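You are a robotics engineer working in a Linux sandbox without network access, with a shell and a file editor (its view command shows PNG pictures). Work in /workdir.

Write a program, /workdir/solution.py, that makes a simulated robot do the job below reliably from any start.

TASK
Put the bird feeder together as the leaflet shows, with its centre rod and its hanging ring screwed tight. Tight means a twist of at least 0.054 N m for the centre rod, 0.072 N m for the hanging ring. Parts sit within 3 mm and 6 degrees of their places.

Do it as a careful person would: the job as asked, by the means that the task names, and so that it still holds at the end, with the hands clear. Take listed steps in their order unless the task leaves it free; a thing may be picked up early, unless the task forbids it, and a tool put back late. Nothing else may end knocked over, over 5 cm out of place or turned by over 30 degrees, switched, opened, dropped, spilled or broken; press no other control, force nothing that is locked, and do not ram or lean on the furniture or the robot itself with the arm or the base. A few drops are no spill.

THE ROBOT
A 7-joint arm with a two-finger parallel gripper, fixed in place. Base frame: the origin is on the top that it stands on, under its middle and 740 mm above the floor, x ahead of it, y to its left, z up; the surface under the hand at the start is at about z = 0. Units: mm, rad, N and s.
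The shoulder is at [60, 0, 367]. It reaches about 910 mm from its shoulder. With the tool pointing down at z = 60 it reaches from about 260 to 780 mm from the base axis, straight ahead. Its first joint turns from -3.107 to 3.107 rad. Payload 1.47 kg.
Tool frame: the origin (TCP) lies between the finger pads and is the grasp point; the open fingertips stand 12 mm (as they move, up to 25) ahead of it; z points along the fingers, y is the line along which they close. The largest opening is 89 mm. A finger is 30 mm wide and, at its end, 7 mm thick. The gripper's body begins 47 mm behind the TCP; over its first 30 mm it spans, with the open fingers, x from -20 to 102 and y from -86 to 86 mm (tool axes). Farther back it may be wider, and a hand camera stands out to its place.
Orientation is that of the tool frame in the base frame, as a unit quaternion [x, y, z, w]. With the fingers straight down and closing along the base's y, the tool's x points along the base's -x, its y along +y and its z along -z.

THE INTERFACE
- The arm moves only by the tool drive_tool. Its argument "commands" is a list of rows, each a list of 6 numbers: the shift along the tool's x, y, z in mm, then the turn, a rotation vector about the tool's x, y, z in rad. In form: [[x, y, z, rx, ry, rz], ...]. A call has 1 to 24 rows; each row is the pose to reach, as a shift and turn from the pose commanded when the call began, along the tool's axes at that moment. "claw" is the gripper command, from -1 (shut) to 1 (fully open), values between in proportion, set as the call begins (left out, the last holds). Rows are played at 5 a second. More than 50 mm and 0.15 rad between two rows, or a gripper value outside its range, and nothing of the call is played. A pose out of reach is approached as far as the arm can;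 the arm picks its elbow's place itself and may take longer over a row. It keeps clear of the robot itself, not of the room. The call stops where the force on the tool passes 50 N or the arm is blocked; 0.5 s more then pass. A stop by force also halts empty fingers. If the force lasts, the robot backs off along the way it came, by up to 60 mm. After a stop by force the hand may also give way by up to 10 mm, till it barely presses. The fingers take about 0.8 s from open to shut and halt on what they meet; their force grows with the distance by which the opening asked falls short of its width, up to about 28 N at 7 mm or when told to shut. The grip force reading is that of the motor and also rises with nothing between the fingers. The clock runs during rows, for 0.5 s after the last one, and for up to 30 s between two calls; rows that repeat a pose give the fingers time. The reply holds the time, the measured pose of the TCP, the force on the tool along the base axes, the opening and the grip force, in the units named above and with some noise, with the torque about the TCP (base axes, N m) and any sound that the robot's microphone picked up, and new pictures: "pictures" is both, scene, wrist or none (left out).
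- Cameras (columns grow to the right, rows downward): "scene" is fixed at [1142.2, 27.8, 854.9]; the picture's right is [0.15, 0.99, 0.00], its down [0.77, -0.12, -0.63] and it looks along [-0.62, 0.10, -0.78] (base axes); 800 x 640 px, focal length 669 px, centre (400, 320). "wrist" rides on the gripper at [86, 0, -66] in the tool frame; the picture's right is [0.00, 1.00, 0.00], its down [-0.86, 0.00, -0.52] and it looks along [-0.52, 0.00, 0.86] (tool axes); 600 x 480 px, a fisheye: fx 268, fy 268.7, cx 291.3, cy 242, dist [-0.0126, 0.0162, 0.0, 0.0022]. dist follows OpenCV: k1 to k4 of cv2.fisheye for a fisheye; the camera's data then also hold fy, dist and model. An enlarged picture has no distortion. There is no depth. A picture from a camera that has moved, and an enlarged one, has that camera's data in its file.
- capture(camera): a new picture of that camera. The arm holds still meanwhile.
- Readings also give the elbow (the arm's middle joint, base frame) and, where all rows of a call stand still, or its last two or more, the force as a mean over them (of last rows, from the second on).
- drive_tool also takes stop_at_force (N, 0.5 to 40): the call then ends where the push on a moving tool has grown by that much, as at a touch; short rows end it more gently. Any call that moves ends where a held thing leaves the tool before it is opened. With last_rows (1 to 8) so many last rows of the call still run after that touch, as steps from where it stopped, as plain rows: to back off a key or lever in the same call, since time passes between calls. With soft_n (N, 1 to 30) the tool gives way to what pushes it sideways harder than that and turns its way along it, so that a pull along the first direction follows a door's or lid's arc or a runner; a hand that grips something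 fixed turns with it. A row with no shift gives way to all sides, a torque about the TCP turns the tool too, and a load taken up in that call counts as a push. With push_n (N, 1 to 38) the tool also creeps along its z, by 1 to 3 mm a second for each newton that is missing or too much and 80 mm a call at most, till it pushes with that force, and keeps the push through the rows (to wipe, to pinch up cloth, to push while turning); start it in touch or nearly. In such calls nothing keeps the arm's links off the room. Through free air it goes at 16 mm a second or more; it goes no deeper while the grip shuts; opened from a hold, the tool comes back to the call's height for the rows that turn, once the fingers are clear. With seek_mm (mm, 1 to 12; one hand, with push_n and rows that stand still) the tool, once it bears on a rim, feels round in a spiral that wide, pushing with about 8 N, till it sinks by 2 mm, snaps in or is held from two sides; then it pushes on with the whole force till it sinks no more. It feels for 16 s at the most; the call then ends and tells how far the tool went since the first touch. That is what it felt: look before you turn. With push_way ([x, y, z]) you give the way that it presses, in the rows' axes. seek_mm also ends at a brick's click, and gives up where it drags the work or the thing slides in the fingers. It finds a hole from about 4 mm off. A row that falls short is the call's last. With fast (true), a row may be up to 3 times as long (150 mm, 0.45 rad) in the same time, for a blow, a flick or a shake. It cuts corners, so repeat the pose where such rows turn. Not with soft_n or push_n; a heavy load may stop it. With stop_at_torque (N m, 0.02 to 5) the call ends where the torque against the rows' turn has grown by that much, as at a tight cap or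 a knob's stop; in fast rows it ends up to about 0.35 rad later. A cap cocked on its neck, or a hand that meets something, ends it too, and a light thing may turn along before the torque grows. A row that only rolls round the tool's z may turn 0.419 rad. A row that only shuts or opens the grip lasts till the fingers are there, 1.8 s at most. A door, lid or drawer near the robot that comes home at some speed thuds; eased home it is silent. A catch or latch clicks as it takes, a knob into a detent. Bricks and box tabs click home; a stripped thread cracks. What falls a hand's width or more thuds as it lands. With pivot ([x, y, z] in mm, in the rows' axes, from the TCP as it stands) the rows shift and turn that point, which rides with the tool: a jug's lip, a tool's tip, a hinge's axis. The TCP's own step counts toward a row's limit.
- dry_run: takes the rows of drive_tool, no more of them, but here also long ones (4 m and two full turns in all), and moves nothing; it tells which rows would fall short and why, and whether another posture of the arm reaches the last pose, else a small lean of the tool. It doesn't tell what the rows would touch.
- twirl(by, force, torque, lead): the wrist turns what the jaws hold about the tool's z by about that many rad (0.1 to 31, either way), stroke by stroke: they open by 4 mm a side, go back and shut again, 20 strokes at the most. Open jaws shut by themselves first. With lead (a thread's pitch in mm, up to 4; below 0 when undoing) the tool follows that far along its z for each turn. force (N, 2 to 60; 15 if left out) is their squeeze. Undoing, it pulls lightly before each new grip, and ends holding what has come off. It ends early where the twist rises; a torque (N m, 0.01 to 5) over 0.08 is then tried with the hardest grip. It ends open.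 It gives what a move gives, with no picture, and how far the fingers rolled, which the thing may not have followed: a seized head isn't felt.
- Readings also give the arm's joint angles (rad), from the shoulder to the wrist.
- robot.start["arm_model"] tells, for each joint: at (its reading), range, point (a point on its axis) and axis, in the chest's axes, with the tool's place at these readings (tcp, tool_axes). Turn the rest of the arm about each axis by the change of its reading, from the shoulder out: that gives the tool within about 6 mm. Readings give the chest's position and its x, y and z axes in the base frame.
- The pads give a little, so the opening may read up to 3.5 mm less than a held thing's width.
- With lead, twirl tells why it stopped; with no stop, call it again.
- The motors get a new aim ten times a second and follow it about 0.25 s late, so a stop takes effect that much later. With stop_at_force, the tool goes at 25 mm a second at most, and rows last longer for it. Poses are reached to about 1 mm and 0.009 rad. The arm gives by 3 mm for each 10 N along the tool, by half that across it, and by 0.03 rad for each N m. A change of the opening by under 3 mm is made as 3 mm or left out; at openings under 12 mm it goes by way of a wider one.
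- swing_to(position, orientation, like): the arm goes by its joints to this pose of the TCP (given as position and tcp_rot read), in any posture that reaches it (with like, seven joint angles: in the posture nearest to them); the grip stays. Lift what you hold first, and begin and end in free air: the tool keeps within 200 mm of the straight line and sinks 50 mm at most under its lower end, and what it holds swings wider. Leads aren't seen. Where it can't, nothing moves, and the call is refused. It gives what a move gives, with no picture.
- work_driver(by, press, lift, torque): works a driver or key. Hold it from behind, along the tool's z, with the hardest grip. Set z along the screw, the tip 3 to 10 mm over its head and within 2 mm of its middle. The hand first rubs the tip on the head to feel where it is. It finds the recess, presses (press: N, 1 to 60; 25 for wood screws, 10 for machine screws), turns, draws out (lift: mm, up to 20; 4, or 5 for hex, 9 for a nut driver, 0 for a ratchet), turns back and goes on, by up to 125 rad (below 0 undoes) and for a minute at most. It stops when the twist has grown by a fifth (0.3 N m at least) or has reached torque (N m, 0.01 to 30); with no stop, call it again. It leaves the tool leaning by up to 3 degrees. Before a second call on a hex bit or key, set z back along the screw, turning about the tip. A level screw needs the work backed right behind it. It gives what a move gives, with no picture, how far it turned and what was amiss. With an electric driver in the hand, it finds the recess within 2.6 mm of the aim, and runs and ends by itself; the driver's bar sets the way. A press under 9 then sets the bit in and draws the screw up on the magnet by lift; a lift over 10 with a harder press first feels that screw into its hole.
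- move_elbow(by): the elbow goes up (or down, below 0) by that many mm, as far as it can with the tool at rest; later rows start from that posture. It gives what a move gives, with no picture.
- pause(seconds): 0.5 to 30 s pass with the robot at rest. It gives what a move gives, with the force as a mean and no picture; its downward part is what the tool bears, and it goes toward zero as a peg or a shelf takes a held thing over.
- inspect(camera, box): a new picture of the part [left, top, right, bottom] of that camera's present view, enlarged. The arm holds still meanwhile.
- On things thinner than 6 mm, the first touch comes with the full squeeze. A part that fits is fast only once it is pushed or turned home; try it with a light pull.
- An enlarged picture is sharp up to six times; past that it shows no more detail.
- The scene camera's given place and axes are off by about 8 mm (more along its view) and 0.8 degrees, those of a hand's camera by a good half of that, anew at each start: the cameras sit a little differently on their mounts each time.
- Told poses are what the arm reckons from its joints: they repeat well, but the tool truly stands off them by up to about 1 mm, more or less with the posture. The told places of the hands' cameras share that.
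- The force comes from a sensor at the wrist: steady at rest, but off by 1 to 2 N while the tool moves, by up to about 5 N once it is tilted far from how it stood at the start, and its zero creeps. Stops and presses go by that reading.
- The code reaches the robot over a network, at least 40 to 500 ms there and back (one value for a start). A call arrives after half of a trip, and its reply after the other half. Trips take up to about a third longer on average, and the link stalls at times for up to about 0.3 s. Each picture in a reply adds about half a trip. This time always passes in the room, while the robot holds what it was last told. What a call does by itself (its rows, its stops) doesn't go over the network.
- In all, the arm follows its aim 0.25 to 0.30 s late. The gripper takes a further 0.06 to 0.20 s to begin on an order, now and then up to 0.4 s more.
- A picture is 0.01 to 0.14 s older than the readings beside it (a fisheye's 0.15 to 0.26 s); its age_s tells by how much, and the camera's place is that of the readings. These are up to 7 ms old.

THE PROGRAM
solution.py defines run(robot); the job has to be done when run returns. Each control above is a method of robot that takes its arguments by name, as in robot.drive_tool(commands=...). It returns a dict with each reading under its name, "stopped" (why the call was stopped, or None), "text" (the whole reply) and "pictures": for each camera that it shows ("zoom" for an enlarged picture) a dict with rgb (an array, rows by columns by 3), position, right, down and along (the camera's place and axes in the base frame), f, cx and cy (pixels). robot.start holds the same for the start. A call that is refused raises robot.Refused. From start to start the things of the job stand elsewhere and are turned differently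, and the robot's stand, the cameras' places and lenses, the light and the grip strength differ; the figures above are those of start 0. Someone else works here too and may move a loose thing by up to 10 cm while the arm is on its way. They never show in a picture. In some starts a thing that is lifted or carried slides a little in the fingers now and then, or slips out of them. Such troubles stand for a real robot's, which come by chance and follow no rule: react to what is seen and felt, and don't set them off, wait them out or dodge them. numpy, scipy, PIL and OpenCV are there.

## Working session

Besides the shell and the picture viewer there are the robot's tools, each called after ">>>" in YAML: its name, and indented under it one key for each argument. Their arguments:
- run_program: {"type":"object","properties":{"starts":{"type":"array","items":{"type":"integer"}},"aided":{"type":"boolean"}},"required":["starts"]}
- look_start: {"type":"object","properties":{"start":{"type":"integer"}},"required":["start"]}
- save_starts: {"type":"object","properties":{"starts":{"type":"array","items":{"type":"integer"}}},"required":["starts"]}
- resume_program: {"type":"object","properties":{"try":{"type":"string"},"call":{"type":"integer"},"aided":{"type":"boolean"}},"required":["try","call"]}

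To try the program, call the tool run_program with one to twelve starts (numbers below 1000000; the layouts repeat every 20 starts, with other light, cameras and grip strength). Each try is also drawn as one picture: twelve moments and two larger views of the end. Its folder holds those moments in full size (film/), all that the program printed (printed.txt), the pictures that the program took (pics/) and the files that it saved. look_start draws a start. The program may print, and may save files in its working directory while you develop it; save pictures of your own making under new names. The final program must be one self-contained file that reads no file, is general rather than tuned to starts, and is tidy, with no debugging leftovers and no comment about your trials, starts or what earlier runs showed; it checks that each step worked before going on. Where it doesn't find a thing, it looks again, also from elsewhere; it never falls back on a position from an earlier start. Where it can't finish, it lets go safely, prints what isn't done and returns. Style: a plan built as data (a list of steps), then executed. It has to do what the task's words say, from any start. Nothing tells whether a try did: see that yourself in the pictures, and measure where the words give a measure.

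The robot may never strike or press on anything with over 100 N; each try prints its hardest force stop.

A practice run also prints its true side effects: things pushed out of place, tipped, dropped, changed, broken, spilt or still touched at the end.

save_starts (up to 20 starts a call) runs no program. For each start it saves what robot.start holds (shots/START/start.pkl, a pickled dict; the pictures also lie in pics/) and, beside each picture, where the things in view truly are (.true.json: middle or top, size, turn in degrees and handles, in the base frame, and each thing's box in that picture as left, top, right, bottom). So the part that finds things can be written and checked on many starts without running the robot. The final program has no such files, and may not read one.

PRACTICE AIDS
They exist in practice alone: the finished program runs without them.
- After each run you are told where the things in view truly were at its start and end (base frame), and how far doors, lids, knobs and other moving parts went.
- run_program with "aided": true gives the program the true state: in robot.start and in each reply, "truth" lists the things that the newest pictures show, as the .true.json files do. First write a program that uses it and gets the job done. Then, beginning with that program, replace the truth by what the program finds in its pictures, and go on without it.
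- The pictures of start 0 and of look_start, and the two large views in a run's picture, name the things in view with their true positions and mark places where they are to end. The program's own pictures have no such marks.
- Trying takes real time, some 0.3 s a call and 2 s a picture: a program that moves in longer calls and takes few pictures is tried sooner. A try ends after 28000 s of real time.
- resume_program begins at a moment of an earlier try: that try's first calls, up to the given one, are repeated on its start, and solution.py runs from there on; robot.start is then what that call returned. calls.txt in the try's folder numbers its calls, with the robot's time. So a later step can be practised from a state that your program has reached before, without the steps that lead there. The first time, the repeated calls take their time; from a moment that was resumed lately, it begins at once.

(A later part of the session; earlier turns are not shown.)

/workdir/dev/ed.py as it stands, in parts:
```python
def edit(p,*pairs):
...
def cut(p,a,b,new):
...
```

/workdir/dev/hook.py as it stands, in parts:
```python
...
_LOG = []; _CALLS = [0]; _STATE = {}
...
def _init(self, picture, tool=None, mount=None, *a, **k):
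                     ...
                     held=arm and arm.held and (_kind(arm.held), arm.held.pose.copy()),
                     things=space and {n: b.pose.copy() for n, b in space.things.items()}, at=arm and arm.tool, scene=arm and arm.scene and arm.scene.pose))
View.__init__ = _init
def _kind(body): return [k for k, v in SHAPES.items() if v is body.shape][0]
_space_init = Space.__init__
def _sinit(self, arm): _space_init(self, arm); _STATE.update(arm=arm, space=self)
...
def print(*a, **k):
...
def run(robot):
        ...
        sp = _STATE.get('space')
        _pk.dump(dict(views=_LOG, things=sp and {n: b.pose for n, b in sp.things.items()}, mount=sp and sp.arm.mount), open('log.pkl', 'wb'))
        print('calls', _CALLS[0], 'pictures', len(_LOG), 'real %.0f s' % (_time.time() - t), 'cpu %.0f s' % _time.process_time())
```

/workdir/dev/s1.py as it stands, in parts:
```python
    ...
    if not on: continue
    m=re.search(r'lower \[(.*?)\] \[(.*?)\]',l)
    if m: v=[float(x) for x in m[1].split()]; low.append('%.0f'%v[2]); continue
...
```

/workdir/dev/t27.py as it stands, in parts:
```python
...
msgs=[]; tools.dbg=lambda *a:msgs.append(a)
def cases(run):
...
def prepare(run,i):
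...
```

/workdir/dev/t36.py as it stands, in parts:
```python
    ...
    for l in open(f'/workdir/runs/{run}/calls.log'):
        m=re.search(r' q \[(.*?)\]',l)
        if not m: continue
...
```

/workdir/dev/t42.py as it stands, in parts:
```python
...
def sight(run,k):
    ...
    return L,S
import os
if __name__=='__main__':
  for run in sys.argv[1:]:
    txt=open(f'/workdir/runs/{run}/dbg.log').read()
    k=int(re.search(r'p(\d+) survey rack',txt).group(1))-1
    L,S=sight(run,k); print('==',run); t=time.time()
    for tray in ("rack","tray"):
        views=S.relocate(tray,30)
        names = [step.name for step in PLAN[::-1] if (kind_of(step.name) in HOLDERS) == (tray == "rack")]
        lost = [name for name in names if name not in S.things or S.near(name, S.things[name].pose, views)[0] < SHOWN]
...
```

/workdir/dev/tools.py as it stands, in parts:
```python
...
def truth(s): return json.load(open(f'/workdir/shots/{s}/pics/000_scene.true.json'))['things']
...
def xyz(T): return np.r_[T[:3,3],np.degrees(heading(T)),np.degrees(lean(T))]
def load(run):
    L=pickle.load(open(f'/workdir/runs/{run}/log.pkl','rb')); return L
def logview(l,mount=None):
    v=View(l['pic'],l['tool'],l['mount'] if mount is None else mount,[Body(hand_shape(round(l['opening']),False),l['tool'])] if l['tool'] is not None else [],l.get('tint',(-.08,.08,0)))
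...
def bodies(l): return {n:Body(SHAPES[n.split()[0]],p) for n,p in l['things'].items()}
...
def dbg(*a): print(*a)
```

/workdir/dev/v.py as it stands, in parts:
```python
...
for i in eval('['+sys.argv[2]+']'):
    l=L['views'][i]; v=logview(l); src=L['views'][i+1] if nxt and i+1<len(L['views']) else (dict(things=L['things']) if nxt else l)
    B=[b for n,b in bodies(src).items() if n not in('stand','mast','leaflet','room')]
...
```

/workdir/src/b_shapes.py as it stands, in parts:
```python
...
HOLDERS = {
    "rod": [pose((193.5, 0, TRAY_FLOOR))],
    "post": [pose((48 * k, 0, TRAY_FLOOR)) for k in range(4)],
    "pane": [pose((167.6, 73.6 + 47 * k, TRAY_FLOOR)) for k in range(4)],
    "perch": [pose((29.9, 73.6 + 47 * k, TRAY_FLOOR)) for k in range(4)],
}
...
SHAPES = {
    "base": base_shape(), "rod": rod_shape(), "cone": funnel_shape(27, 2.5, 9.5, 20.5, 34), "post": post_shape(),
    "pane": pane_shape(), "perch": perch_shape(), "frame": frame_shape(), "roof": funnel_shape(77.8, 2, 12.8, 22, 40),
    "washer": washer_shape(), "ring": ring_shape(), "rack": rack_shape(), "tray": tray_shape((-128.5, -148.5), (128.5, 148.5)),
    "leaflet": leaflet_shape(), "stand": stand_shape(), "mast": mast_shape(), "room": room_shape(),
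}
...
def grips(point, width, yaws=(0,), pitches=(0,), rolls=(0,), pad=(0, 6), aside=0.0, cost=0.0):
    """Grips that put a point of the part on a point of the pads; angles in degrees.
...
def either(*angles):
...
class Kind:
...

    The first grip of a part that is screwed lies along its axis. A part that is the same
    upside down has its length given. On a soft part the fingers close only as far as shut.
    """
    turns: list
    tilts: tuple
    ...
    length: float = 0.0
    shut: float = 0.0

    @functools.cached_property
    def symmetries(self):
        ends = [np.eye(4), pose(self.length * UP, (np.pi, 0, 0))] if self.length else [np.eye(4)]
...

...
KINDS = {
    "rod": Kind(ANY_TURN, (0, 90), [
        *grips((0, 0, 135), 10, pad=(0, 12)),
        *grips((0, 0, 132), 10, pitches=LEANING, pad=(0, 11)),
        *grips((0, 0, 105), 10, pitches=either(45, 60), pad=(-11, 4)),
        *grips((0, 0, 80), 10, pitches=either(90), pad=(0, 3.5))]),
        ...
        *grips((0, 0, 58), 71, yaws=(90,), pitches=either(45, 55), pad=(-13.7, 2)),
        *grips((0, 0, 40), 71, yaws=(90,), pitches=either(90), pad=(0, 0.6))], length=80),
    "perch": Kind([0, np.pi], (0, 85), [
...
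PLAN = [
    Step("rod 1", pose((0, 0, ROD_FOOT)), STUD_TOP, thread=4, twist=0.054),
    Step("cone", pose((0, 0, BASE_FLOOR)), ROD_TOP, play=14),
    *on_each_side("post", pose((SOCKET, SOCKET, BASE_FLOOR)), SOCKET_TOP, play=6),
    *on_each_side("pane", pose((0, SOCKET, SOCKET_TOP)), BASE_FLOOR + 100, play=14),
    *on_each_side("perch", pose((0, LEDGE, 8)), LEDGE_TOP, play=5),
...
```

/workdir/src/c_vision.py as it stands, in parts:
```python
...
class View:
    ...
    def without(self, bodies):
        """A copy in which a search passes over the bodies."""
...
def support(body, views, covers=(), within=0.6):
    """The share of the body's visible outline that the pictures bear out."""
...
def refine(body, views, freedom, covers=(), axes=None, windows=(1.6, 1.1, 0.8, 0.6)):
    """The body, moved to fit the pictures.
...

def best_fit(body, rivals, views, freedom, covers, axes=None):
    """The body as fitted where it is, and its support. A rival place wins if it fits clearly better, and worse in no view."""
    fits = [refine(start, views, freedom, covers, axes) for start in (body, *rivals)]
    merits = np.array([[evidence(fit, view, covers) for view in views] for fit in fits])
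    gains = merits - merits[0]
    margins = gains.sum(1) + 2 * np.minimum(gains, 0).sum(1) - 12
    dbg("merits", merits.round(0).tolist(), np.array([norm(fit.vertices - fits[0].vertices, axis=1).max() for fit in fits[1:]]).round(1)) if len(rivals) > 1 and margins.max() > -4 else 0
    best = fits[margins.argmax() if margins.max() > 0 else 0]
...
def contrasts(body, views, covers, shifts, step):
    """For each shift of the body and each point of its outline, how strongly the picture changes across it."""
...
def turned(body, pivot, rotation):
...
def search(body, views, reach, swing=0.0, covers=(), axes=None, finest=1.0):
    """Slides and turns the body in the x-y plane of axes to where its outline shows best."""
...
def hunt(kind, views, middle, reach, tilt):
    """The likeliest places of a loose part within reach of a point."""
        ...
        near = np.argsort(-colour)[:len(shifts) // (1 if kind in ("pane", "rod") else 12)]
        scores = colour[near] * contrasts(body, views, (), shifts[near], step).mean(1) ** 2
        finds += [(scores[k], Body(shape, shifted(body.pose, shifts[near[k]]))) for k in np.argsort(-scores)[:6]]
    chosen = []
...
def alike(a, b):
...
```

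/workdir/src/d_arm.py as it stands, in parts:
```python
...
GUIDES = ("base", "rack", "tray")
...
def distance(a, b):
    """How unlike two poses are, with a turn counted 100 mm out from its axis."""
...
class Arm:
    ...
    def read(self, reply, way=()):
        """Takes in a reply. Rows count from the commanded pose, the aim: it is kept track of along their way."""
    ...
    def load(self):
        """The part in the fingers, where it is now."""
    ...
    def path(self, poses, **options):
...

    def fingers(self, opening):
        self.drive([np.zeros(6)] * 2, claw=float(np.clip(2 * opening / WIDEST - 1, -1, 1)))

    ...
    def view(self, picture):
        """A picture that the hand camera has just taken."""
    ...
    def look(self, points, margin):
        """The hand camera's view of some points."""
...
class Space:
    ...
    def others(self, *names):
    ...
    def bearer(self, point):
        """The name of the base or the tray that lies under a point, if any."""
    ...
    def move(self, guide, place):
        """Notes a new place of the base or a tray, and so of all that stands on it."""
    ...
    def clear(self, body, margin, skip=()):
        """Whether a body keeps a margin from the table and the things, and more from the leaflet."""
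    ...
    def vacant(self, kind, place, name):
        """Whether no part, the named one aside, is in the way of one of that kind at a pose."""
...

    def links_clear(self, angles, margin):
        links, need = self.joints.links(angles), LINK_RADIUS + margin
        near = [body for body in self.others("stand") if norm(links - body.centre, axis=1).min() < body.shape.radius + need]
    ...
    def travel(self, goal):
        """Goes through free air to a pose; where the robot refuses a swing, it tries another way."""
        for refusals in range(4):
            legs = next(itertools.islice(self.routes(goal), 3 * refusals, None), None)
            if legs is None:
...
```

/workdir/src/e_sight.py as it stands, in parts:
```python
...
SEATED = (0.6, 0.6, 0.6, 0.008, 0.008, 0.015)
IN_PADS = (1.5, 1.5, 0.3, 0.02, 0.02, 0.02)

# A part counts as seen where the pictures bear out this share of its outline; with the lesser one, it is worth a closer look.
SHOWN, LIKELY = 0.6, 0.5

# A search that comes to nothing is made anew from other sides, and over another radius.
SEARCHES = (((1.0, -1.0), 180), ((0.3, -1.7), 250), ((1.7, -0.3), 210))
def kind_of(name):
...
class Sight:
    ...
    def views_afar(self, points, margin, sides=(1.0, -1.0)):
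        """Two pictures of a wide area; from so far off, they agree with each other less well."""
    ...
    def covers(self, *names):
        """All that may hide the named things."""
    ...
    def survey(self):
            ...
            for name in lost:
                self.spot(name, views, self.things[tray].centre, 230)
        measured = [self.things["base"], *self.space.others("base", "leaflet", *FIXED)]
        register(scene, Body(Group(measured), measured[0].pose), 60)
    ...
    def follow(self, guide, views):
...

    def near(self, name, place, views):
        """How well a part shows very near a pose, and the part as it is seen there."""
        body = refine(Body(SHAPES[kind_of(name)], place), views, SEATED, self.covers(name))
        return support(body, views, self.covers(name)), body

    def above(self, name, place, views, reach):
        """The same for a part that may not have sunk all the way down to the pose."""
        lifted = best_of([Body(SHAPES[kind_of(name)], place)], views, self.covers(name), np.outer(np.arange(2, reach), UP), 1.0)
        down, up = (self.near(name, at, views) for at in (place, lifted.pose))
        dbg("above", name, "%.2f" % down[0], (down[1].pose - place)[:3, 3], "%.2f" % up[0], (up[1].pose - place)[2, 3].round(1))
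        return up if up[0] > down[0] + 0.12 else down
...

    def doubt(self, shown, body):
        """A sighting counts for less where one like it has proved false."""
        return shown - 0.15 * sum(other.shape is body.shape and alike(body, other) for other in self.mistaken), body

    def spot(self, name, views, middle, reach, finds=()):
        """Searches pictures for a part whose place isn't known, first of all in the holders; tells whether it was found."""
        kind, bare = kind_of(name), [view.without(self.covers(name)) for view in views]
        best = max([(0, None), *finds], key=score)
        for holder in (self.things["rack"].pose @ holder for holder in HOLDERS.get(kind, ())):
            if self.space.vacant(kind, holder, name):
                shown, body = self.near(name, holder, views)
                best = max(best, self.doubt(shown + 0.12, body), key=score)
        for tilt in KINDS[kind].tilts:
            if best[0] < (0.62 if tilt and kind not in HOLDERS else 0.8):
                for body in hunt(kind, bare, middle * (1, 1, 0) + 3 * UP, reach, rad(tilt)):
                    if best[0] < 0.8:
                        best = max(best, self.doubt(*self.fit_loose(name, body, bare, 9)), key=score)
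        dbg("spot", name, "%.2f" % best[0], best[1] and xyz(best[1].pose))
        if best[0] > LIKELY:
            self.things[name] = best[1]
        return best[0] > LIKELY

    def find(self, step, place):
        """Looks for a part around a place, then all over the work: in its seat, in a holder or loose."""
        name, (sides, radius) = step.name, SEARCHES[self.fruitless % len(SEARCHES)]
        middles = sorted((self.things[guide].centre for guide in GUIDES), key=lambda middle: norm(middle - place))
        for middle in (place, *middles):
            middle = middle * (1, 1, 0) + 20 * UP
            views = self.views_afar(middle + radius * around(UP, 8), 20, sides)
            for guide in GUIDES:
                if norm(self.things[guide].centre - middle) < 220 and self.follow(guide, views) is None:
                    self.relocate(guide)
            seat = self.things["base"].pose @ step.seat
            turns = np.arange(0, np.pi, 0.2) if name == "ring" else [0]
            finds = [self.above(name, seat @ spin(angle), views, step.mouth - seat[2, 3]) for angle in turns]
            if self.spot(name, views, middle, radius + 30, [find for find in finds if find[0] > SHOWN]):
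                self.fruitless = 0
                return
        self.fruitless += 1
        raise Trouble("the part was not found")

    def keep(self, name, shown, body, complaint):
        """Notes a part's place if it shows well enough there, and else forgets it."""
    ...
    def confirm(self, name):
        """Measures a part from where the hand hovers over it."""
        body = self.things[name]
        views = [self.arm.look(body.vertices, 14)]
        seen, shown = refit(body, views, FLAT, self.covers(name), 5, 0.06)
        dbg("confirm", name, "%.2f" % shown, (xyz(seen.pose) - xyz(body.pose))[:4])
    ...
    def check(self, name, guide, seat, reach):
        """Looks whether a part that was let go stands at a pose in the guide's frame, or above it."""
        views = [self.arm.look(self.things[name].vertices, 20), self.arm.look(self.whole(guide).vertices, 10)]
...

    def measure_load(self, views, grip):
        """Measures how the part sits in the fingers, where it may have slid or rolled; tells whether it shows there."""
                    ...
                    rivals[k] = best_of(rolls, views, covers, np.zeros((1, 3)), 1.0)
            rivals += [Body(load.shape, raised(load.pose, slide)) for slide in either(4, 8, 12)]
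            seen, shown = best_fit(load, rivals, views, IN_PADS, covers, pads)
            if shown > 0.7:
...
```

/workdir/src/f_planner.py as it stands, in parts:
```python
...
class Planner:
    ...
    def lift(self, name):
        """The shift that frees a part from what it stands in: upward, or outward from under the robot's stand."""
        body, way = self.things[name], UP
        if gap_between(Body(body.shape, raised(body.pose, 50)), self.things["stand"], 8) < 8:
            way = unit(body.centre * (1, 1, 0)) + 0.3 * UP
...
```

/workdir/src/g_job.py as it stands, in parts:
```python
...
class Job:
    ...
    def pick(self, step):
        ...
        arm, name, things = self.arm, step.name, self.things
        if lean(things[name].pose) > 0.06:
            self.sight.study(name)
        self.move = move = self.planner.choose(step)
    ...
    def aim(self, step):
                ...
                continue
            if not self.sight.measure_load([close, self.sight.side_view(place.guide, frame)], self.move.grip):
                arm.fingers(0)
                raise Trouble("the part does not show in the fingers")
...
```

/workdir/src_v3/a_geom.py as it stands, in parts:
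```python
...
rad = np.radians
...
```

```bash
cd /workdir/dev; grep -n "spot pane" ../runs/022_start11/dbg.log ../runs/022_start12/dbg.log ../runs/024_start31/dbg.log | cut -c9-130; cat > t51.py <<'E'
from t42 import *
L,S=sight('024_start31',67); l=L['views'][68]; S.things.clear(); S.things.update(bodies(l)); S.arm.held=None
V=[logview(L['views'][i]) for i in (67,68)]
frame=S.follow('rack',V); b=S.things['pane 1']; local=inv(S.things['rack'].pose)@b.pose; print(xyz(local))
h=min(HOLDERS['pane'],key=lambda h:apart(h,local)); place=frame@h
for a in np.arange(-.14,.141,.02):
    f=refine(Body(b.shape,place@pose((0,0,7))@pose(rotation=(a,0,0))@pose((0,0,-7))),V,SEATED,S.covers('pane 1')); d=inv(place)@f.pose
    print('%.2f %.2f'%(a,support(f,V,S.covers('pane 1'))),d[:3,3],turn_of(d)*100)
for run in ('022_start11','024_start31','022_start12'):
    L=load(run); lf=Body(SHAPES['leaflet'],L['things']['leaflet']); print(run,xyz(lf.pose))
    for line in open(f'/workdir/runs/{run}/dbg.log'):
        m=re.search(r'spot pane \d ([\d.]+) \[(.*)\]',line)
        if m and float(m[1])>.5: v=np.array(m[2].split(),float); print('  ',m[1],v,'to leaflet %.0f'%lf.distance(v[None,:3])[0])
E
timeout 500 python3 t51.py
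```

```text
022_start11/dbg.log:10:#20 p7 spot pane 4 0.54 [279.     0.37  11.26 139.72  32.27]
022_start11/dbg.log:11:#20 p7 spot pane 1 0.48 [302.04 448.79  30.12  45.37  95.38]
022_start11/dbg.log:109:#216 p53 spot pane 1 0.70 [259.55 319.32   3.35 135.45   0.47]
022_start11/dbg.log:150:#300 p76 spot pane 4 0.40 [234.    90.52   2.72 140.19   7.69]
022_start11/dbg.log:153:#306 p78 spot pane 4 0.42 [234.96  97.16  12.   -44.9  104.8 ]
022_start11/dbg.log:156:#312 p80 spot pane 4 0.53 [588.9  -78.02  14.45  45.39  23.45]
022_start11/dbg.log:168:#327 p85 spot pane 4 0.38 [587.2  -79.33  15.3   46.72  16.86]
022_start11/dbg.log:171:#333 p87 spot pane 4 0.34 [630.1  125.59  27.22 143.8   20.88]
022_start11/dbg.log:174:#339 p89 spot pane 4 0.52 [ 781.28 -260.62   19.97   43.82   19.19]
022_start11/dbg.log:185:#357 p94 spot pane 4 0.44 [ 850.78 -191.64    0.     45.47    0.  ]
022_start11/dbg.log:188:#363 p96 spot pane 4 0.57 [ 564.3  -237.85    3.29  136.08   16.65]
022_start11/dbg.log:199:#378 p101 spot pane 4 0.66 [ 552.2  -220.95   -1.94  135.57    8.37]
022_start11/dbg.log:210:#393 p106 spot pane 4 0.52 [ 547.87 -223.05   -1.98  135.47    7.09]
022_start11/dbg.log:221:#408 p111 spot pane 4 0.54 [ 574.57 -244.86    6.51  132.82   17.36]
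022_start11/dbg.log:232:#423 p116 spot pane 4 0.52 [ 574.82 -244.67    0.42  133.54   14.58]
022_start11/dbg.log:243:#438 p121 spot pane 4 0.50 [ 561.06 -231.58    2.74  134.08   12.37]
022_start11/dbg.log:254:#453 p126 spot pane 4 0.55 [ 548.35 -223.46   -1.78  135.45    7.76]
022_start11/dbg.log:265:#468 p131 spot pane 4 0.51 [ 564.23 -234.43    4.37  132.84   17.58]
022_start11/dbg.log:276:#483 p136 spot pane 4 0.53 [ 571.97 -242.38    6.69  132.72   17.4 ]
022_start11/dbg.log:287:#498 p141 spot pane 4 0.52 [ 559.42 -230.99    4.2   135.04   10.69]
022_start12/dbg.log:8:#20 p7 spot pane 4 0.35 [507.06 387.63   7.47 132.74  20.72]
022_start12/dbg.log:139:#291 p72 spot pane 3 0.89 [560.32   9.28  35.24 137.21   0.39]
022_start12/dbg.log:152:#320 p80 spot pane 4 0.35 [233.04  63.25 -13.72 133.68  72.24]
022_start12/dbg.log:155:#326 p82 spot pane 4 0.38 [ 286.98   74.23    9.63 -129.84   95.84]
022_start12/dbg.log:158:#332 p84 spot pane 4 0.28 [510.78 150.65   6.1  -44.34  91.68]
022_start12/dbg.log:161:#338 p86 spot pane 4 0.46 [ 828.26 -261.45   20.95   41.74   25.94]
022_start12/dbg.log:165:#344 p88 spot pane 4 0.30 [467.27 432.5   -3.72 134.86  20.63]
022_start12/dbg.log:168:#350 p90 spot pane 4 0.31 [508.65 390.79  -1.32 132.59  22.44]
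022_start12/dbg.log:171:#356 p92 spot pane 4 0.34 [462.84  92.31  39.28 137.88 102.46]
022_start12/dbg.log:174:#362 p94 spot pane 4 0.48 [ 634.88 -233.93   12.27  132.97   20.41]
022_start12/dbg.log:178:#368 p96 spot pane 4 0.39 [496.69 401.65  -0.25 137.05  21.62]
022_start12/dbg.log:181:#374 p98 spot pane 4 0.33 [497.53 401.92  -2.08 136.22  21.32]
022_start12/dbg.log:184:#380 p100 spot pane 4 0.38 [638.69 -76.43  11.24  41.46  32.12]
022_start12/dbg.log:187:#386 p102 spot pane 4 0.47 [ 840.62 -250.97   23.02   41.98   29.74]
022_start12/dbg.log:191:#392 p104 spot pane 4 0.41 [511.64 382.54   7.96 128.78  26.97]
022_start12/dbg.log:194:#398 p106 spot pane 4 0.37 [286.56 116.12   8.06 -45.1  100.85]
022_start12/dbg.log:197:#404 p108 spot pane 4 0.35 [453.45  93.24   4.61 135.54  90.85]
022_start12/dbg.log:200:#410 p110 spot pane 4 0.46 [ 837.32 -253.99   15.98   39.93    4.78]
022_start12/dbg.log:204:#416 p112 spot pane 4 0.40 [287.77 122.13  17.69 -44.59 102.81]
022_start12/dbg.log:207:#422 p114 spot pane 4 0.62 [231.75 220.31   4.74 134.95   0.35]
024_start31/dbg.log:198:#388 p70 spot pane 1 0.53 [365.18 402.18  13.94 135.57  15.3 ]
024_start31/dbg.log:209:#403 p75 spot pane 1 0.47 [431.19 335.21  -2.97 132.88  10.8 ]
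024_start31/dbg.log:212:#409 p77 spot pane 1 0.58 [419.17 408.07   0.86 133.8   19.27]
024_start31/dbg.log:223:#424 p82 spot pane 1 0.62 [427.44 340.23   1.39 132.28  15.87]
024_start31/dbg.log:234:#439 p87 spot pane 1 0.72 [399.01 369.36  -0.99 132.83  12.86]
024_start31/dbg.log:245:#454 p92 spot pane 1 0.51 [ 517.65  303.23    8.96 -135.94   88.72]
024_start31/dbg.log:256:#469 p97 spot pane 1 0.54 [262.59 326.86   3.99 133.53   1.77]
024_start31/dbg.log:262:#479 p100 spot pane 1 0.58 [381.39 445.24  -3.26 133.77  14.52]
024_start31/dbg.log:273:#494 p105 spot pane 1 0.44 [443.74 268.78   8.22 134.91  95.94]
024_start31/dbg.log:276:#500 p107 spot pane 1 0.37 [262.89 325.72   3.51 133.74   0.57]
024_start31/dbg.log:279:#506 p109 spot pane 1 0.43 [635.97 121.3   30.55 140.    13.34]
024_start31/dbg.log:282:#512 p111 spot pane 1 0.54 [782.4  -16.32   1.75 134.51   6.8 ]
024_start31/dbg.log:293:#527 p116 spot pane 1 0.44 [666.79 109.51   2.42  44.56  91.02]
024_start31/dbg.log:296:#533 p118 spot pane 1 0.58 [860.13 -99.03   7.81 134.21   6.36]
follow rack 0.65 [-0.11 -0.24 -0.05 -0.16]
[167.17  73.8    3.94  -0.78   0.13]
-0.14 0.33 [-0.67 -1.43  1.49] [-13.81   0.97   1.98]
-0.12 0.33 [-1.   -1.04  0.87] [-11.65   2.72   0.69]
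-0.10 0.39 [ 0.44 -0.49 -0.87] [-8.39 -0.27  0.33]
-0.08 0.43 [ 0.72 -0.75 -1.37] [-7.75 -1.07  0.39]
-0.06 0.50 [ 0.72 -0.62 -1.38] [-7.17 -0.98 -2.03]
-0.04 0.59 [ 0.07 -0.04 -0.33] [-2.88  0.41  1.11]
-0.02 0.63 [0.11 0.85 0.03] [ 0.49 -0.62  1.59]
0.00 0.46 [ 0.06 -0.08 -0.09] [-0.39 -0.2   0.44]
0.02 0.61 [ 0.3  -1.6  -0.79] [ 1.17 -0.33  1.67]
0.04 0.65 [ 0.47 -1.   -0.69] [ 2.28 -0.51  1.01]
0.06 0.57 [ 0.24 -0.64 -1.07] [4.57 0.14 1.87]
0.08 0.91 [ 0.27  0.83 -0.81] [ 8.84 -0.26  0.3 ]
0.10 0.91 [ 0.25  0.86 -0.81] [ 8.89 -0.26  0.29]
0.12 0.48 [ 0.31  1.9  -1.03] [14.12 -0.2   0.98]
0.14 0.46 [ 0.18  0.5  -1.3 ] [12.33  0.7   0.41]
022_start11 [ 370.51 -113.86    0.    136.15    0.  ]
   0.54 [279.     0.37  11.26 139.72  32.27] to leaflet 22
   0.70 [259.55 319.32   3.35 135.45   0.47] to leaflet 210
   0.53 [588.9  -78.02  14.45  45.39  23.45] to leaflet 164
   0.52 [ 781.28 -260.62   19.97   43.82   19.19] to leaflet 190
   0.57 [ 564.3  -237.85    3.29  136.08   16.65] to leaflet 41
   0.66 [ 552.2  -220.95   -1.94  135.57    8.37] to leaflet 42
   0.52 [ 547.87 -223.05   -1.98  135.47    7.09] to leaflet 38
   0.54 [ 574.57 -244.86    6.51  132.82   17.36] to leaflet 45
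   0.52 [ 574.82 -244.67    0.42  133.54   14.58] to leaflet 42
   0.55 [ 548.35 -223.46   -1.78  135.45    7.76] to leaflet 38
   0.51 [ 564.23 -234.43    4.37  132.84   17.58] to leaflet 44
   0.53 [ 571.97 -242.38    6.69  132.72   17.4 ] to leaflet 45
   0.52 [ 559.42 -230.99    4.2   135.04   10.69] to leaflet 43
024_start31 [ 366.   -108.35    0.    136.42    0.  ]
   0.53 [365.18 402.18  13.94 135.57  15.3 ] to leaflet 334
   0.58 [419.17 408.07   0.86 133.8   19.27] to leaflet 364
   0.62 [427.44 340.23   1.39 132.28  15.87] to leaflet 326
   0.72 [399.01 369.36  -0.99 132.83  12.86] to leaflet 326
   0.51 [ 517.65  303.23    8.96 -135.94   88.72] to leaflet 361
   0.54 [262.59 326.86   3.99 133.53   1.77] to leaflet 218
   0.58 [381.39 445.24  -3.26 133.77  14.52] to leaflet 363
   0.54 [782.4  -16.32   1.75 134.51   6.8 ] to leaflet 314
   0.58 [860.13 -99.03   7.81 134.21   6.36] to leaflet 311
022_start12 [423.56 -92.93   0.   136.68   0.  ]
   0.89 [560.32   9.28  35.24 137.21   0.39] to leaflet 165
   0.62 [231.75 220.31   4.74 134.95   0.35] to leaflet 146
```

```bash
cd /workdir; cp -r src src_v4; cd dev; python3 - <<'E'
from ed import *
edit('b_shapes.py',
('''    upside down has its length given. On a soft part the fingers close only as far as shut.
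''','''    upside down has its length given. On a soft part the fingers close only as far as shut.
    In a loose holder, a part can lean to either side by wobble.
'''),
('''    shut: float = 0.0

''','''    shut: float = 0.0
    wobble: float = 0.0

'''),
('pad=(0, 0.6))], length=80),','pad=(0, 0.6))], length=80, wobble=0.089),'))
edit('c_vision.py',
('''    """The body as fitted where it is, and its support. A rival place wins if it fits clearly better, and worse in no view."""
''','''    """The body as fitted where it is, and its support.

    A rival place wins if it fits worse in no view, and better by a lead that grows with its distance.
    """
'''),
('''    margins = gains.sum(1) + 2 * np.minimum(gains, 0).sum(1) - 12
''','''    moves = np.array([norm(fit.vertices - body.vertices, axis=1).max() for fit in fits])
    margins = gains.sum(1) + 2 * np.minimum(gains, 0).sum(1) - np.clip(3 * (moves - moves[0]), 4, 12)
'''),
('''        scores = colour[near] * contrasts(body, views, (), shifts[near], step).mean(1) ** 2
''','''        edges = [contrasts(body, views, (), some, step).mean(1) for some in np.array_split(shifts[near], len(near) // 3000 + 1)]
        scores = colour[near] * np.concatenate(edges) ** 2
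'''))
edit('d_arm.py',
('''    def fingers(self, opening):
''','''    def lift_elbow(self):
        self.read(self.robot.move_elbow(by=250))

    def fingers(self, opening):
'''),
('''    def links_clear(self, angles, margin):
''','''    def steady(self, name, body):
        """Whether a loose part could rest as it is, with its middle over the points at which something bears it."""
        points = carry(body.pose, np.vstack([solid.points for solid in body.shape.solids]))
        gaps = np.min([points[:, 2], *(other.distance(points) for other in self.others(name, "leaflet"))], 0)
        feet = points[gaps < np.clip(gaps.min(), 0, 3) + 4] - body.centre
        return (feet @ around(UP, 16).T > -3).any(0).all()

    def links_clear(self, angles, margin):
'''),
('''        for refusals in range(4):
''','''        if abs(self.arm.angles[2]) > 0.35 and not self.links_clear(self.arm.angles, 15):
            self.arm.lift_elbow()
        for refusals in range(4):
'''))
cut('e_sight.py','    def near(self','    def above(','''    def near(self, name, place, views):
        """How well a part shows very near a pose, upright or leaning in a holder; and the part as it is seen there."""
        body, covers, wobble = Body(SHAPES[kind_of(name)], place), self.covers(name), KINDS[kind_of(name)].wobble
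        fits = []
        for angle in {0, wobble, -wobble}:
            seen = refine(turned(body, carry(place, 9 * UP), angle * place[:3, 0]), views, SEATED, covers)
            fits.append((support(seen, views, covers) - 0.1 * (angle != 0), seen))
        return max(fits, key=score)

''')
cut('e_sight.py','    def doubt(self','    def keep(','''    def doubt(self, shown, body):
        """A sighting counts for less where one like it has proved false."""
        return shown - 0.15 * sum(other.shape is body.shape and alike(body, other) for other in self.mistaken), body

    def spot(self, name, views, middle, reach, best=(0, None)):
        """The best sighting of a part whose place isn't known. The holders come first, and what could not rest so last."""
        kind, bare = kind_of(name), [view.without(self.covers(name)) for view in views]
        for holder in (self.things["rack"].pose @ holder for holder in HOLDERS.get(kind, ())):
            if self.space.vacant(kind, holder, name):
                shown, body = self.near(name, holder, views)
                best = max(best, self.doubt(shown + 0.12, body), key=score)
        for tilt in KINDS[kind].tilts:
            if best[0] < (0.62 if tilt and kind not in HOLDERS else 0.8):
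                for body in hunt(kind, bare, middle * (1, 1, 0) + 3 * UP, reach, rad(tilt)):
                    if best[0] < 0.8:
                        shown, body = self.fit_loose(name, body, bare, 9)
                        dbg("  loose %.2f" % shown, xyz(body.pose), self.space.steady(name, body))
                        best = max(best, self.doubt(shown * (1 if self.space.steady(name, body) else 0.6), body), key=score)
        dbg("spot", name, "%.2f" % best[0], best[1] and xyz(best[1].pose))
        return best

    def find(self, step, place):
        """Looks for a part around a place, then all over the work: in its seat, in a holder or loose."""
        name, best, (sides, radius) = step.name, (0, None), SEARCHES[self.fruitless % len(SEARCHES)]
        middles = sorted((self.things[guide].centre for guide in GUIDES), key=lambda middle: norm(middle - place))
        for middle in (place, *middles):
            middle = middle * (1, 1, 0) + 20 * UP
            views = self.views_afar(middle + radius * around(UP, 8), 20, sides)
            for guide in GUIDES:
                if norm(self.things[guide].centre - middle) < 220 and self.follow(guide, views) is None:
                    self.relocate(guide)
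            seat = self.things["base"].pose @ step.seat
            turns = np.arange(0, np.pi, 0.2) if name == "ring" else [0]
            finds = [self.above(name, seat @ spin(angle), views, step.mouth - seat[2, 3]) for angle in turns]
            best = max([best, *(self.doubt(*find) for find in finds if find[0] > SHOWN)], key=score)
            best = self.spot(name, views, middle, radius + 30, best)
            if best[0] > SURE:
                break
        self.fruitless += best[0] < SURE
        if best[0] < LIKELY:
            raise Trouble("the part was not found")
        self.things[name] = best[1]

''')
edit('e_sight.py',
('''# A part counts as seen where the pictures bear out this share of its outline; with the lesser one, it is worth a closer look.
SHOWN, LIKELY = 0.6, 0.5

# A search that comes to nothing is made anew''','''# Shares of a part's outline that the pictures bear out: it is worth a closer look, it counts as seen, a search ends.
LIKELY, SHOWN, SURE = 0.5, 0.6, 0.68

# A search that finds nothing for sure is made anew'''),
('''                self.spot(name, views, self.things[tray].centre, 230)
''','''                shown, body = self.spot(name, views, self.things[tray].centre, 230)
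                if shown > LIKELY:
                    self.things[name] = body
'''),
('''        """Measures a part from where the hand hovers over it."""
        body = self.things[name]
''','''        """Measures a part from where the hand hovers over it. A standing pane shows edge on: what bears it tells more."""
        body, guide = self.things[name], self.space.bearer(self.things[name].centre)
        if guide and body.shape.clear and lean(body.pose) < 0.2:
            return self.check(name, guide, inv(self.things[guide].pose) @ body.pose, 3)
'''),
('''        """Looks whether a part that was let go stands''','''        """Looks whether a part stands'''),
('''            rivals += [Body(load.shape, raised(load.pose, slide)) for slide in either(4, 8, 12)]
''','''            slides = np.r_[np.outer(either(4, 8, 12), UP), np.outer(either(2.5, 5), unit(np.cross(pads[:3, 2], UP)))]
            rivals += [Body(load.shape, shifted(load.pose, slide)) for slide in slides]
'''))
edit('f_planner.py',
('''        body, way = self.things[name], UP
''','''        body = self.things[name]
        way = body.pose[:3, 2] if lean(body.pose) < KINDS[kind_of(name)].wobble + 0.03 else UP
'''))
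edit('g_job.py',
('''        if lean(things[name].pose) > 0.06:
''','''        if lean(things[name].pose) > KINDS[kind_of(name)].wobble + 0.06:
'''))
E
cat > t52.py <<'E'
# replay the survey on logged views with the present code
from t42 import *
import tools
for run in sys.argv[1:]:
    txt=open(f'/workdir/runs/{run}/dbg.log').read()
    k=int(re.search(r'p(\d+) survey rack',txt).group(1))-1
    L,S=sight(run,k); print('==',run); t=time.time(); msgs=[]; tools.dbg=lambda *a:msgs.append(a)
    for tray in ("rack","tray"):
        views=S.relocate(tray,30)
        names = [step.name for step in PLAN[::-1] if (kind_of(step.name) in HOLDERS) == (tray == "rack")]
        lost = [name for name in names if name not in S.things or S.near(name, S.things[name].pose, views)[0] < SHOWN]
        for name in lost: S.things.pop(name,None)
        for name in lost:
            msgs.clear(); sh,b=S.spot(name,views,S.things[tray].centre,230)
            if sh>LIKELY: S.things[name]=b
            uns=[m for m in msgs if m[0].startswith('  loose') and not m[2] and float(m[0].split()[1])>.45]
            if tray=='rack' or uns or sh<.6: print('  ',name,'%.2f'%sh,b and xyz(b.pose),'UNSTEADY' if uns else '',*[(m[0].split()[1],m[1].round().tolist()) for m in uns],flush=True)
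E
(timeout 570 python3 t52.py 020_start5 020_start8 022_start10 022_start11 022_start12 022_start13 024_start25 > /tmp/a.txt 2>&1 &  timeout 570 python3 t52.py 024_start28 024_start31 024_start34 024_start24 022_start16 022_start17 022_start18 > /tmp/b.txt 2>&1; wait); cat /tmp/a.txt /tmp/b.txt | cut -c1-220
```

```text
== 020_start5
   perch 4 0.74 [552.47 446.79  -5.65  56.18  71.43] UNSTEADY ('0.55', [577.0, 414.0, -2.0, 63.0, 25.0])
== 020_start8
   perch 2 0.61 [216.94  89.65   1.2  136.36  79.13] 
== 022_start10
   perch 1 0.54 [426.05 295.64   3.07 133.58   1.5 ] 
== 022_start11
   perch 3 0.70 [179.13 139.8    1.82 134.54   4.14] UNSTEADY ('0.48', [191.0, 146.0, 23.0, 125.0, 18.0]) ('0.77', [160.0, 116.0, 20.0, 137.0, 61.0]) ('0.58', [203.0, 164.0, 23.0, -38.0, 69.0])
== 022_start12
   pane 4 0.66 [232.28 220.11   2.84 135.81   0.64] UNSTEADY ('0.46', [339.0, 494.0, 16.0, 45.0, 87.0])
   pane 3 0.65 [265.18 253.67   2.68 136.22   0.55] UNSTEADY ('0.46', [339.0, 494.0, 16.0, 45.0, 87.0])
   pane 2 0.58 [298.08 286.88   2.93 135.36   1.02] UNSTEADY ('0.46', [339.0, 494.0, 16.0, 45.0, 87.0])
   rod 1 0.57 [362.62 389.25   3.86 135.39   1.96] 
== 022_start13
   perch 1 0.83 [526.44 322.05   4.    46.99   0.  ] 
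== 024_start25
   perch 4 0.79 [552.43 445.83  -0.46  55.96  77.71] UNSTEADY ('0.52', [579.0, 412.0, -2.0, 63.0, 24.0])
== 024_start28
   perch 2 0.64 [210.4   85.68 -10.   135.36  70.59] 
== 024_start31
   perch 3 0.82 [179.86 142.73   0.   136.09   0.  ] 
== 024_start34
   perch 4 0.91 [310.12 280.59   4.    42.18   0.  ] 
   perch 3 0.84 [274.83 181.96   0.   125.51   0.  ] 
   perch 2 0.56 [484.42 398.84   4.   136.29   0.  ] 
== 024_start24
   perch 2 0.83 [239.5   67.39   0.   141.53   0.  ] 
== 022_start16
   perch 3 0.70 [194.94 112.01   0.   147.59   0.  ] UNSTEADY ('0.59', [203.0, 134.0, 6.0, -32.0, 59.0])
== 022_start17
   perch 1 0.50 [363.55 225.08   5.81 135.83   2.49] 
== 022_start18
   perch 3 0.82 [228.72 152.08   0.   124.08   0.  ] 
```

```bash
cd /workdir; for r in 022_start10 022_start17 024_start34 022_start11 022_start16; do echo == $r; grep -n "spot perch\|confirm perch\|perch.*: the" runs/$r/dbg.log | cut -c1-120; done; ls shots; cd dev; python3 - <<'E'
from tools import *
for s in (110,117,114,111,116):
    print(s,[(np.round(t.get('middle',t.get('top'))).tolist(),t.get('turn')) for t in truth(s) if 'perch' in t['name']])
E
```

```text
== 022_start10
8:#20 p7 spot perch 1 0.37 [449.86 433.56   4.   135.92   0.  ]
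147:#307 p75 spot perch 1 0.72 [448.9  434.74   4.   140.15   0.  ]
149:#311 p76 confirm perch 1 0.97 [0.16 0.23 0.01 0.05]
159:#331 p82 confirm perch 2 0.99 [0.24 0.81 0.06 0.  ]
170:#353 p88 confirm perch 3 0.97 [0.31 1.14 0.02 0.01]
182:#380 p94 confirm perch 4 0.98 [ 0.1   0.27  0.01 -0.18]
== 022_start17
8:#20 p7 spot perch 1 0.30 [417.03 329.5    4.   132.32   0.  ]
146:#307 p76 spot perch 1 0.84 [418.73 331.44   5.63 134.12   7.78]
149:#320 p80 confirm perch 1 0.95 [-0.01 -0.18  0.08  0.  ]
159:#340 p86 confirm perch 2 0.95 [-0.84  0.08  0.07 -0.02]
170:#364 p92 confirm perch 3 0.94 [-0.61  0.36  0.05 -0.04]
182:#391 p98 confirm perch 4 0.97 [-0.86 -0.12  0.02 -0.08]
== 024_start34
9:#20 p7 spot perch 4 0.91 [310.12 280.59   4.    42.18   0.  ]
10:#20 p7 spot perch 3 0.84 [274.83 181.96   0.   125.51   0.  ]
11:#20 p7 spot perch 2 0.56 [484.42 398.84   4.   136.29   0.  ]
231:#461 p92 confirm perch 1 0.98 [ 0.01 -1.27  0.02 -0.31]
244:#488 p98 confirm perch 2 0.93 [ 0.76 -0.43  0.14 -0.26]
254:#509 p104 confirm perch 3 0.93 [ 2.14 -0.09  0.1   0.23]
264:#531 p110 confirm perch 4 0.97 [ 1.84 -1.34  0.04 -0.45]
== 022_start11
8:#20 p7 spot perch 3 0.62 [176.5  135.69   2.23 136.16  10.53]
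9:#20 p7 spot perch 2 0.15 [335.88 195.27   4.   133.97   0.  ]
== 022_start16
8:#20 p7 spot perch 3 0.65 [194.84 111.72   0.   148.14   0.  ]
153:#315 p78 confirm perch 1 0.97 [-0.68 -0.04 -0.04 -0.07]
163:#335 p84 confirm perch 2 0.97 [-1.    0.64 -0.03  0.16]
173:#358 p90 confirm perch 3 0.93 [-0.08  0.39  0.1  -0.59]
185:#382 p96 confirm perch 4 0.96 [-0.93  0.8  -0.07  0.07]
0
1
100
101
103
104
106
108
109
11
110
111
112
113
114
116
117
118
119
14
2
20
21
22
23
24
25
26
28
29
3
4
41
44
45
48
5
6
8
9AttributeError: 'NoneType' object has no attribute 'rint'

The above exception was the direct cause of the following exception:

Traceback (most recent call last):
  File "<stdin>", line 3, in <module>
TypeError: loop of ufunc does not support argument 0 of type NoneType which has no callable rint method
```

```bash
cd /workdir/dev; cat > t53.py <<'E'
# replay measure_load; print where it differs from the logged result
from t27 import *
import t27,tools
_L={}
def cached(run):
    if run not in _L: _L.clear(); _L[run]=tools.load(run)
    return _L[run]
import t24,t12
t27.load=t24.load=t12.load=cached
for run in sys.argv[2:]:
  lines=open(f'/workdir/runs/{run}/dbg.log').read().split('\n'); n=0
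  for i,name,g,first,l in cases(run):
    if kind_of(name) not in sys.argv[1].split(','): continue
    job,V=prepare(run,i); job.sight.measure_load(V,KINDS[kind_of(name)].grips[g]); m=msgs[-1]; n+=1
    old=re.findall(r'\[(.*?)\]',l); o=np.array(old[0].split(),float); a=np.array(old[1].split(),float)
    if norm(o-m[1])>0.6 or norm(a-m[2])>0.8:
        k=lines.index(l.rstrip('\n')); z=[]
        for x in lines[k+1:]:
            mm=re.search(r'lower \[(.*?)\]',x)
            if mm: z.append(round(float(mm[1].split()[2])))
            elif 'replan' not in x: break
        print(run,i,name,'old',o,a,old[2],'new',m[1],m[2],m[3],'pokes',z,flush=True)
  print(run,n,'cases',flush=True)
E
(timeout 570 python3 t53.py pane,perch 024_start34 024_start31 024_start14 024_start20 024_start22 > /tmp/a.txt 2>&1 &  timeout 570 python3 t53.py pane,perch 024_start24 024_start25 024_start28 024_start32 022_start19 022_start10 > /tmp/b.txt 2>&1; wait); cat /tmp/a.txt /tmp/b.txt | sed 's/  */ /g' | cut -c1-250
```

```text
024_start34 65 pane 3 old [-1.34 0.7 -0.14] [0.15 0.68 0.54] '0.96/178', '0.65/74' new [ 2.45 -2.88 -0.17] [0.07 0.61 0.38] ['0.95/188', '0.97/81'] pokes [82, 82, 82, 82, 82, 82, 82, 82, 82, 82, 82, 82, 82, 82, 82]
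024_start34 68 pane 3 old [-0.21 0.29 -0.01] [ 0.02 -0.01 -0.31] '0.97/179', '0.62/75' new [ 3.05 -2.55 -0.05] [-0.03 -0.08 -0.51] ['0.95/189', '0.93/82'] pokes [82, 82, 82, 82, 82, 82, 82, 82, 82, 82, 82, 82, 82, 82, 82]
024_start34 71 pane 3 old [-0.14 -0.24 0.02] [-0. 0. -0.22] '0.95/180', '0.64/75' new [ 3.29 -2.64 -0.03] [-0.04 -0.06 -0.51] ['0.96/187', '0.92/82'] pokes [82, 83, 82, 82, 82, 82, 82, 82, 82, 82, 82, 82, 82, 82, 82]
024_start34 74 pane 3 old [-1.52 3.48 -0.19] [ 0.13 -0.18 -2.14] '0.96/177', '0.54/135' new [ 3.2 -3.55 -0.44] [-0.15 -0.63 -0.04] ['0.97/152', '0.94/125'] pokes []
024_start34 77 pane 3 old [ 0.64 -1.91 0.09] [-0.06 0.09 1.18] '0.95/184', '0.67/62' new [ 4.43 -5.51 0.11] [-0.14 0.08 1.33] ['0.97/192', '0.91/69'] pokes [82, 82, 82, 82, 82, 82, 82, 82, 82, 82, 82, 82, 82, 82, 82]
024_start34 80 pane 3 old [ 3.89 -7.91 0.04] [-0.14 -0.03 0.08] '0.96/191', '0.95/74' new [ 0.52 -0.97 0.03] [-0.05 0.02 0.22] ['0.97/184', '0.62/68'] pokes []
024_start34 89 pane 4 old [-0.16 0.02 -0.48] [0.26 0.6 0.09] '0.96/182', '0.65/74' new [ 1.82 -1.7 -0.35] [0.41 0.76 0.35] ['0.94/184', '0.75/78'] pokes [0]
024_start34 14 cases
024_start31 54 pane 1 old [0.01 1.04 0.1 ] [ 0.64 0.78 -0.36] '0.81/169', '0.52/98' new [ 5.34 -4.33 0.29] [ 0.58 1.05 -0.28] ['0.99/179', '0.66/99'] pokes [82, 81, 81, 81, 81, 81, 82, 81, 81, 81, 81, 81, 82, 81, 81]
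024_start31 63 pane 1 old [ 0.13 -0.27 0.05] [-0.42 -0. -0.5 ] '0.92/164', '0.28/144' new [ 2.96 -2.93 -0.07] [-0.42 -0.12 -0.79] ['0.95/172', '0.49/140'] pokes [13, 13, 13, 13, 13, 13, 13, 13, 13, 13, 13, 13, 13, 13, 13]
024_start31 5 cases
024_start14 60 pane 2 old [-1.31 1.07 0.03] [ 0.01 0.21 -0.69] '0.96/178', '0.72/136' new [-1.5 1.73 0.04] [0.04 0.19 0.05] ['0.96/177', '0.86/137'] pokes [1]
024_start14 11 cases
024_start20 59 pane 2 old [ 0.02 -0.35 -0.07] [ 0.15 -0.16 -0.07] '0.82/161', '0.59/96' new [ 1.22 -1.57 -0.02] [ 0.1 -0.25 -0.06] ['0.82/164', '0.96/97'] pokes [82, 81, 0]
024_start20 8 cases
024_start22 71 pane 4 old [-0.85 0.16 -0.02] [-0.3 0.72 -0.15] '0.84/158', '0.83/129' new [-1.23 0.83 -0.02] [-0.3 0.71 -0.17] ['0.86/159', '0.84/128'] pokes [5]
024_start22 95 perch 4 old [ 0. -0.18 -0.07] [0.69 0.4 0.6 ] '0.73/161', '0.68/18' new [-0.54 1.02 -0.02] [0.23 0.4 0.28] ['0.85/160', '0.76/19'] pokes [0]
024_start22 8 cases
024_start24 8 cases
024_start25 59 pane 1 old [-0.53 -0.38 0.09] [-0.1 0.47 0.16] '0.98/165', '0.96/59' new [-1.28 0.22 0.05] [-0.08 0.49 0.12] ['0.99/164', '0.99/59'] pokes [0]
024_start25 65 pane 2 old [ 0.04 -0.17 -0.23] [-0.07 0.61 0.2 ] '0.93/136', '0.98/115' new [-0.67 1.27 -0.27] [-0.08 0.61 0.16] ['0.94/132', '0.98/116'] pokes [4]
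024_start25 10 cases
024_start28 65 pane 3 old [ 1.14 -1.51 -0.19] [-0.19 -0.38 0.05] '0.98/172', '0.90/112' new [ 1.7 -1.9 -0.2] [-0.19 -0.38 0.05] ['0.98/172', '0.90/110'] pokes [0]
024_start28 10 cases
024_start32 53 pane 1 old [-0.27 -0.55 -0.08] [-0.29 -0.64 -0.51] '0.89/168', '0.87/132' new [-0.78 -0.11 -0.07] [-0.3 -0.62 -0.56] ['0.88/169', '0.90/131'] pokes [1]
024_start32 8 cases
022_start19 8 cases
022_start10 53 pane 1 old [-0.06 -0.07 -0.84] [-0.48 -0.45 -0.2 ] '0.96/166', '0.56/96' new [-1.96 -2.33 -0.81] [-0.42 -0.42 -0.02] ['0.96/165', '0.61/97'] pokes [1]
022_start10 8 cases
```

```bash
cd /workdir/dev; python3 - <<'E'
from ed import *
edit('c_vision.py',
('def best_fit(body, rivals, views, freedom, covers, axes=None):','def best_fit(body, rivals, views, freedom, covers, axes=None, lead=12):'),
('and better by a lead that grows with its distance.','and better by a margin that grows with its distance, up to lead.'),
('np.clip(3 * (moves - moves[0]), 4, 12)','np.clip(3 * (moves - moves[0]), 4, lead)'))
edit('e_sight.py',
('def measure_load(self, views, grip):','def measure_load(self, views, grip, doubted=False):'),
('either(2.5, 5), unit','either(2.5, 5, 8), unit'),
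('best_fit(load, rivals, views, IN_PADS, covers, pads)','best_fit(load, rivals, views, IN_PADS, covers, pads, 4 if doubted else 12)'))
edit('g_job.py',
('''            if not self.sight.measure_load([close, self.sight.side_view(place.guide, frame)], self.move.grip):
''','''            views = [close, self.sight.side_view(place.guide, frame)]
            if not self.sight.measure_load(views, self.move.grip, doubted=self.misses > 1):
'''))
s=open('hook.py').read()
s=s.replace("at=arm and arm.tool, scene=arm and arm.scene and arm.scene.pose))\n","at=arm and arm.tool, scene=arm and arm.scene and arm.scene.pose))\n    with open('log.stream', 'ab') as f: _pk.dump(_LOG[-1], f)\n    if len(_LOG) > 8: _LOG[-1] = None\n")
s=s.replace("dict(views=_LOG, things","dict(things")
s=s.replace("'cpu %.0f s' % _time.process_time())","'cpu %.0f s' % _time.process_time(), 'MB %.0f' % (__import__('resource').getrusage(0).ru_maxrss / 1e3))")
open('hook.py','w').write(s)
s=open('tools.py').read()
s=s.replace("""    L=pickle.load(open(f'/workdir/runs/{run}/log.pkl','rb')); return L
""","""    import os
    d=f'/workdir/runs/{run}/'; L=pickle.load(open(d+'log.pkl','rb')) if os.path.exists(d+'log.pkl') else {}
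    if 'views' not in L:
        L['views']=[]
        with open(d+'log.stream','rb') as f:
            while f.peek(1): L['views'].append(pickle.load(f))
        L.setdefault('things',L['views'][-1]['things'])
    return L
""")
open('tools.py','w').write(s)
E
df -h /workdir | tail -1; du -sh /workdir/runs
(timeout 570 python3 t53.py rod,cone,post,frame,roof,washer,ring 024_start34 024_start14 024_start20 024_start22 > /tmp/a.txt 2>&1 &  timeout 570 python3 t53.py rod,cone,post,frame,roof,washer,ring 024_start24 024_start25 024_start28 024_start32 > /tmp/b.txt 2>&1; wait); cat /tmp/a.txt /tmp/b.txt | sed 's/  */ /g' | cut -c1-250
```

```text
/dev/vda        252G   11G   71G  14% /
9.3G	/workdir/runs
024_start34 41 post 3 old [-0.85 1.19 -0.25] [-0.09 -0.2 -0.03] '0.97/275', '0.86/197' new [-0.36 0.81 -0.23] [0.35 1.72 0.19] ['0.90/269', '0.99/196'] pokes [-1]
024_start34 140 washer old [-1.09 1.06 -0.07] [-1.46 -0.4 -1.17] '0.94/223', '0.92/51' new [-0.94 0.89 -0.1 ] [-0.75 -1.65 -1.57] ['0.94/223', '0.94/51'] pokes [1]
024_start34 13 cases
024_start14 10 cases
024_start20 13 rod 1 old [-0.14 0.54 -0.37] [0.13 0. 0.05] '0.75/147', '0.99/67' new [ 0.02 -0.58 -0.37] [0.15 2.86 0.05] ['0.78/147', '0.98/67'] pokes [-1]
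024_start20 10 cases
024_start22 29 post 1 old [-1.24 0.96 0.09] [ 0.14 0.67 -0.18] '0.96/291', '0.91/158' new [-1.02 0.8 -0.03] [-0.27 -0.14 0.06] ['0.97/291', '0.96/157'] pokes [-1]
024_start22 129 ring old [ 1.93 -0.95 -0.18] [0.18 0.38 2.73] '0.80/153', '0.00/0' new [ 3.38 -2.88 -0.16] [0.16 0.53 3.05] ['0.87/152', '0.00/0'] pokes [-1]
024_start22 11 cases
024_start24 13 rod 1 old [0.97 1.46 0.03] [ 0.23 10.02 0.15] '0.72/126', '0.98/79' new [1.19 1.05 0.03] [ 0.19 -0.02 0.1 ] ['0.76/126', '0.98/78'] pokes []
024_start24 38 post 2 old [-0.47 0.54 0.06] [ 0.07 -0.23 -0.09] '0.94/385', '0.68/217' new [ 0.55 -0.19 0.1 ] [ 0.24 0.04 -0.16] ['0.91/395', '0.96/214'] pokes [0]
024_start24 12 cases
024_start25 13 rod 1 old [ 0.13 -0.08 0.18] [-0.1 -0.05 0.02] '0.68/150', '0.94/83' new [ 0.11 -0.08 0.19] [ 0.5 -1.35 0.01] ['0.69/150', '0.95/84'] pokes [0]
024_start25 10 cases
024_start28 13 rod 1 old [ 1.51 -1.19 -0.28] [0.09 0. 0.41] '0.82/148', '0.90/90' new [ 0.67 -0.7 -0.3 ] [ 0.11 -5.73 0.21] ['0.82/147', '0.90/89'] pokes [1]
024_start28 29 post 1 old [-0.46 0.31 0.05] [ 0.03 -0.58 0.16] '0.86/289', '0.93/222' new [ 0.22 -0.2 -0.07] [0.34 1.73 0.31] ['0.87/286', '0.97/219'] pokes [0]
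024_start28 41 post 3 old [-1.98 1.3 -0.04] [-0.06 0.03 -0.32] '0.95/288', '0.52/166' new [-0.39 0.11 0.14] [0.37 3.63 0.28] ['0.85/324', '0.92/146'] pokes [-1]
024_start28 10 cases
024_start32 13 rod 1 old [ 0.41 -0.82 0.16] [-0.09 0. 0.02] '0.73/145', '0.97/84' new [ 0.28 -0.83 0.16] [ -0.1 -11.49 0.02] ['0.74/146', '0.96/84'] pokes [0]
024_start32 110 roof old [ 0.63 -0.59 0.05] [ 0.13 -10.04 -0.18] '0.88/375', '0.69/206' new [ 0.54 -0.56 0.05] [ 0.04 0.01 -0.26] ['0.87/375', '0.69/207'] pokes []
024_start32 131 ring old [-0.42 1.34 -0.12] [ 0.3 0.05 -2.05] '0.77/122', '0.96/52' new [-0.33 1.22 0.24] [-0.56 -0.68 -2.05] ['0.86/130', '0.96/53'] pokes [-1]
024_start32 11 cases
```

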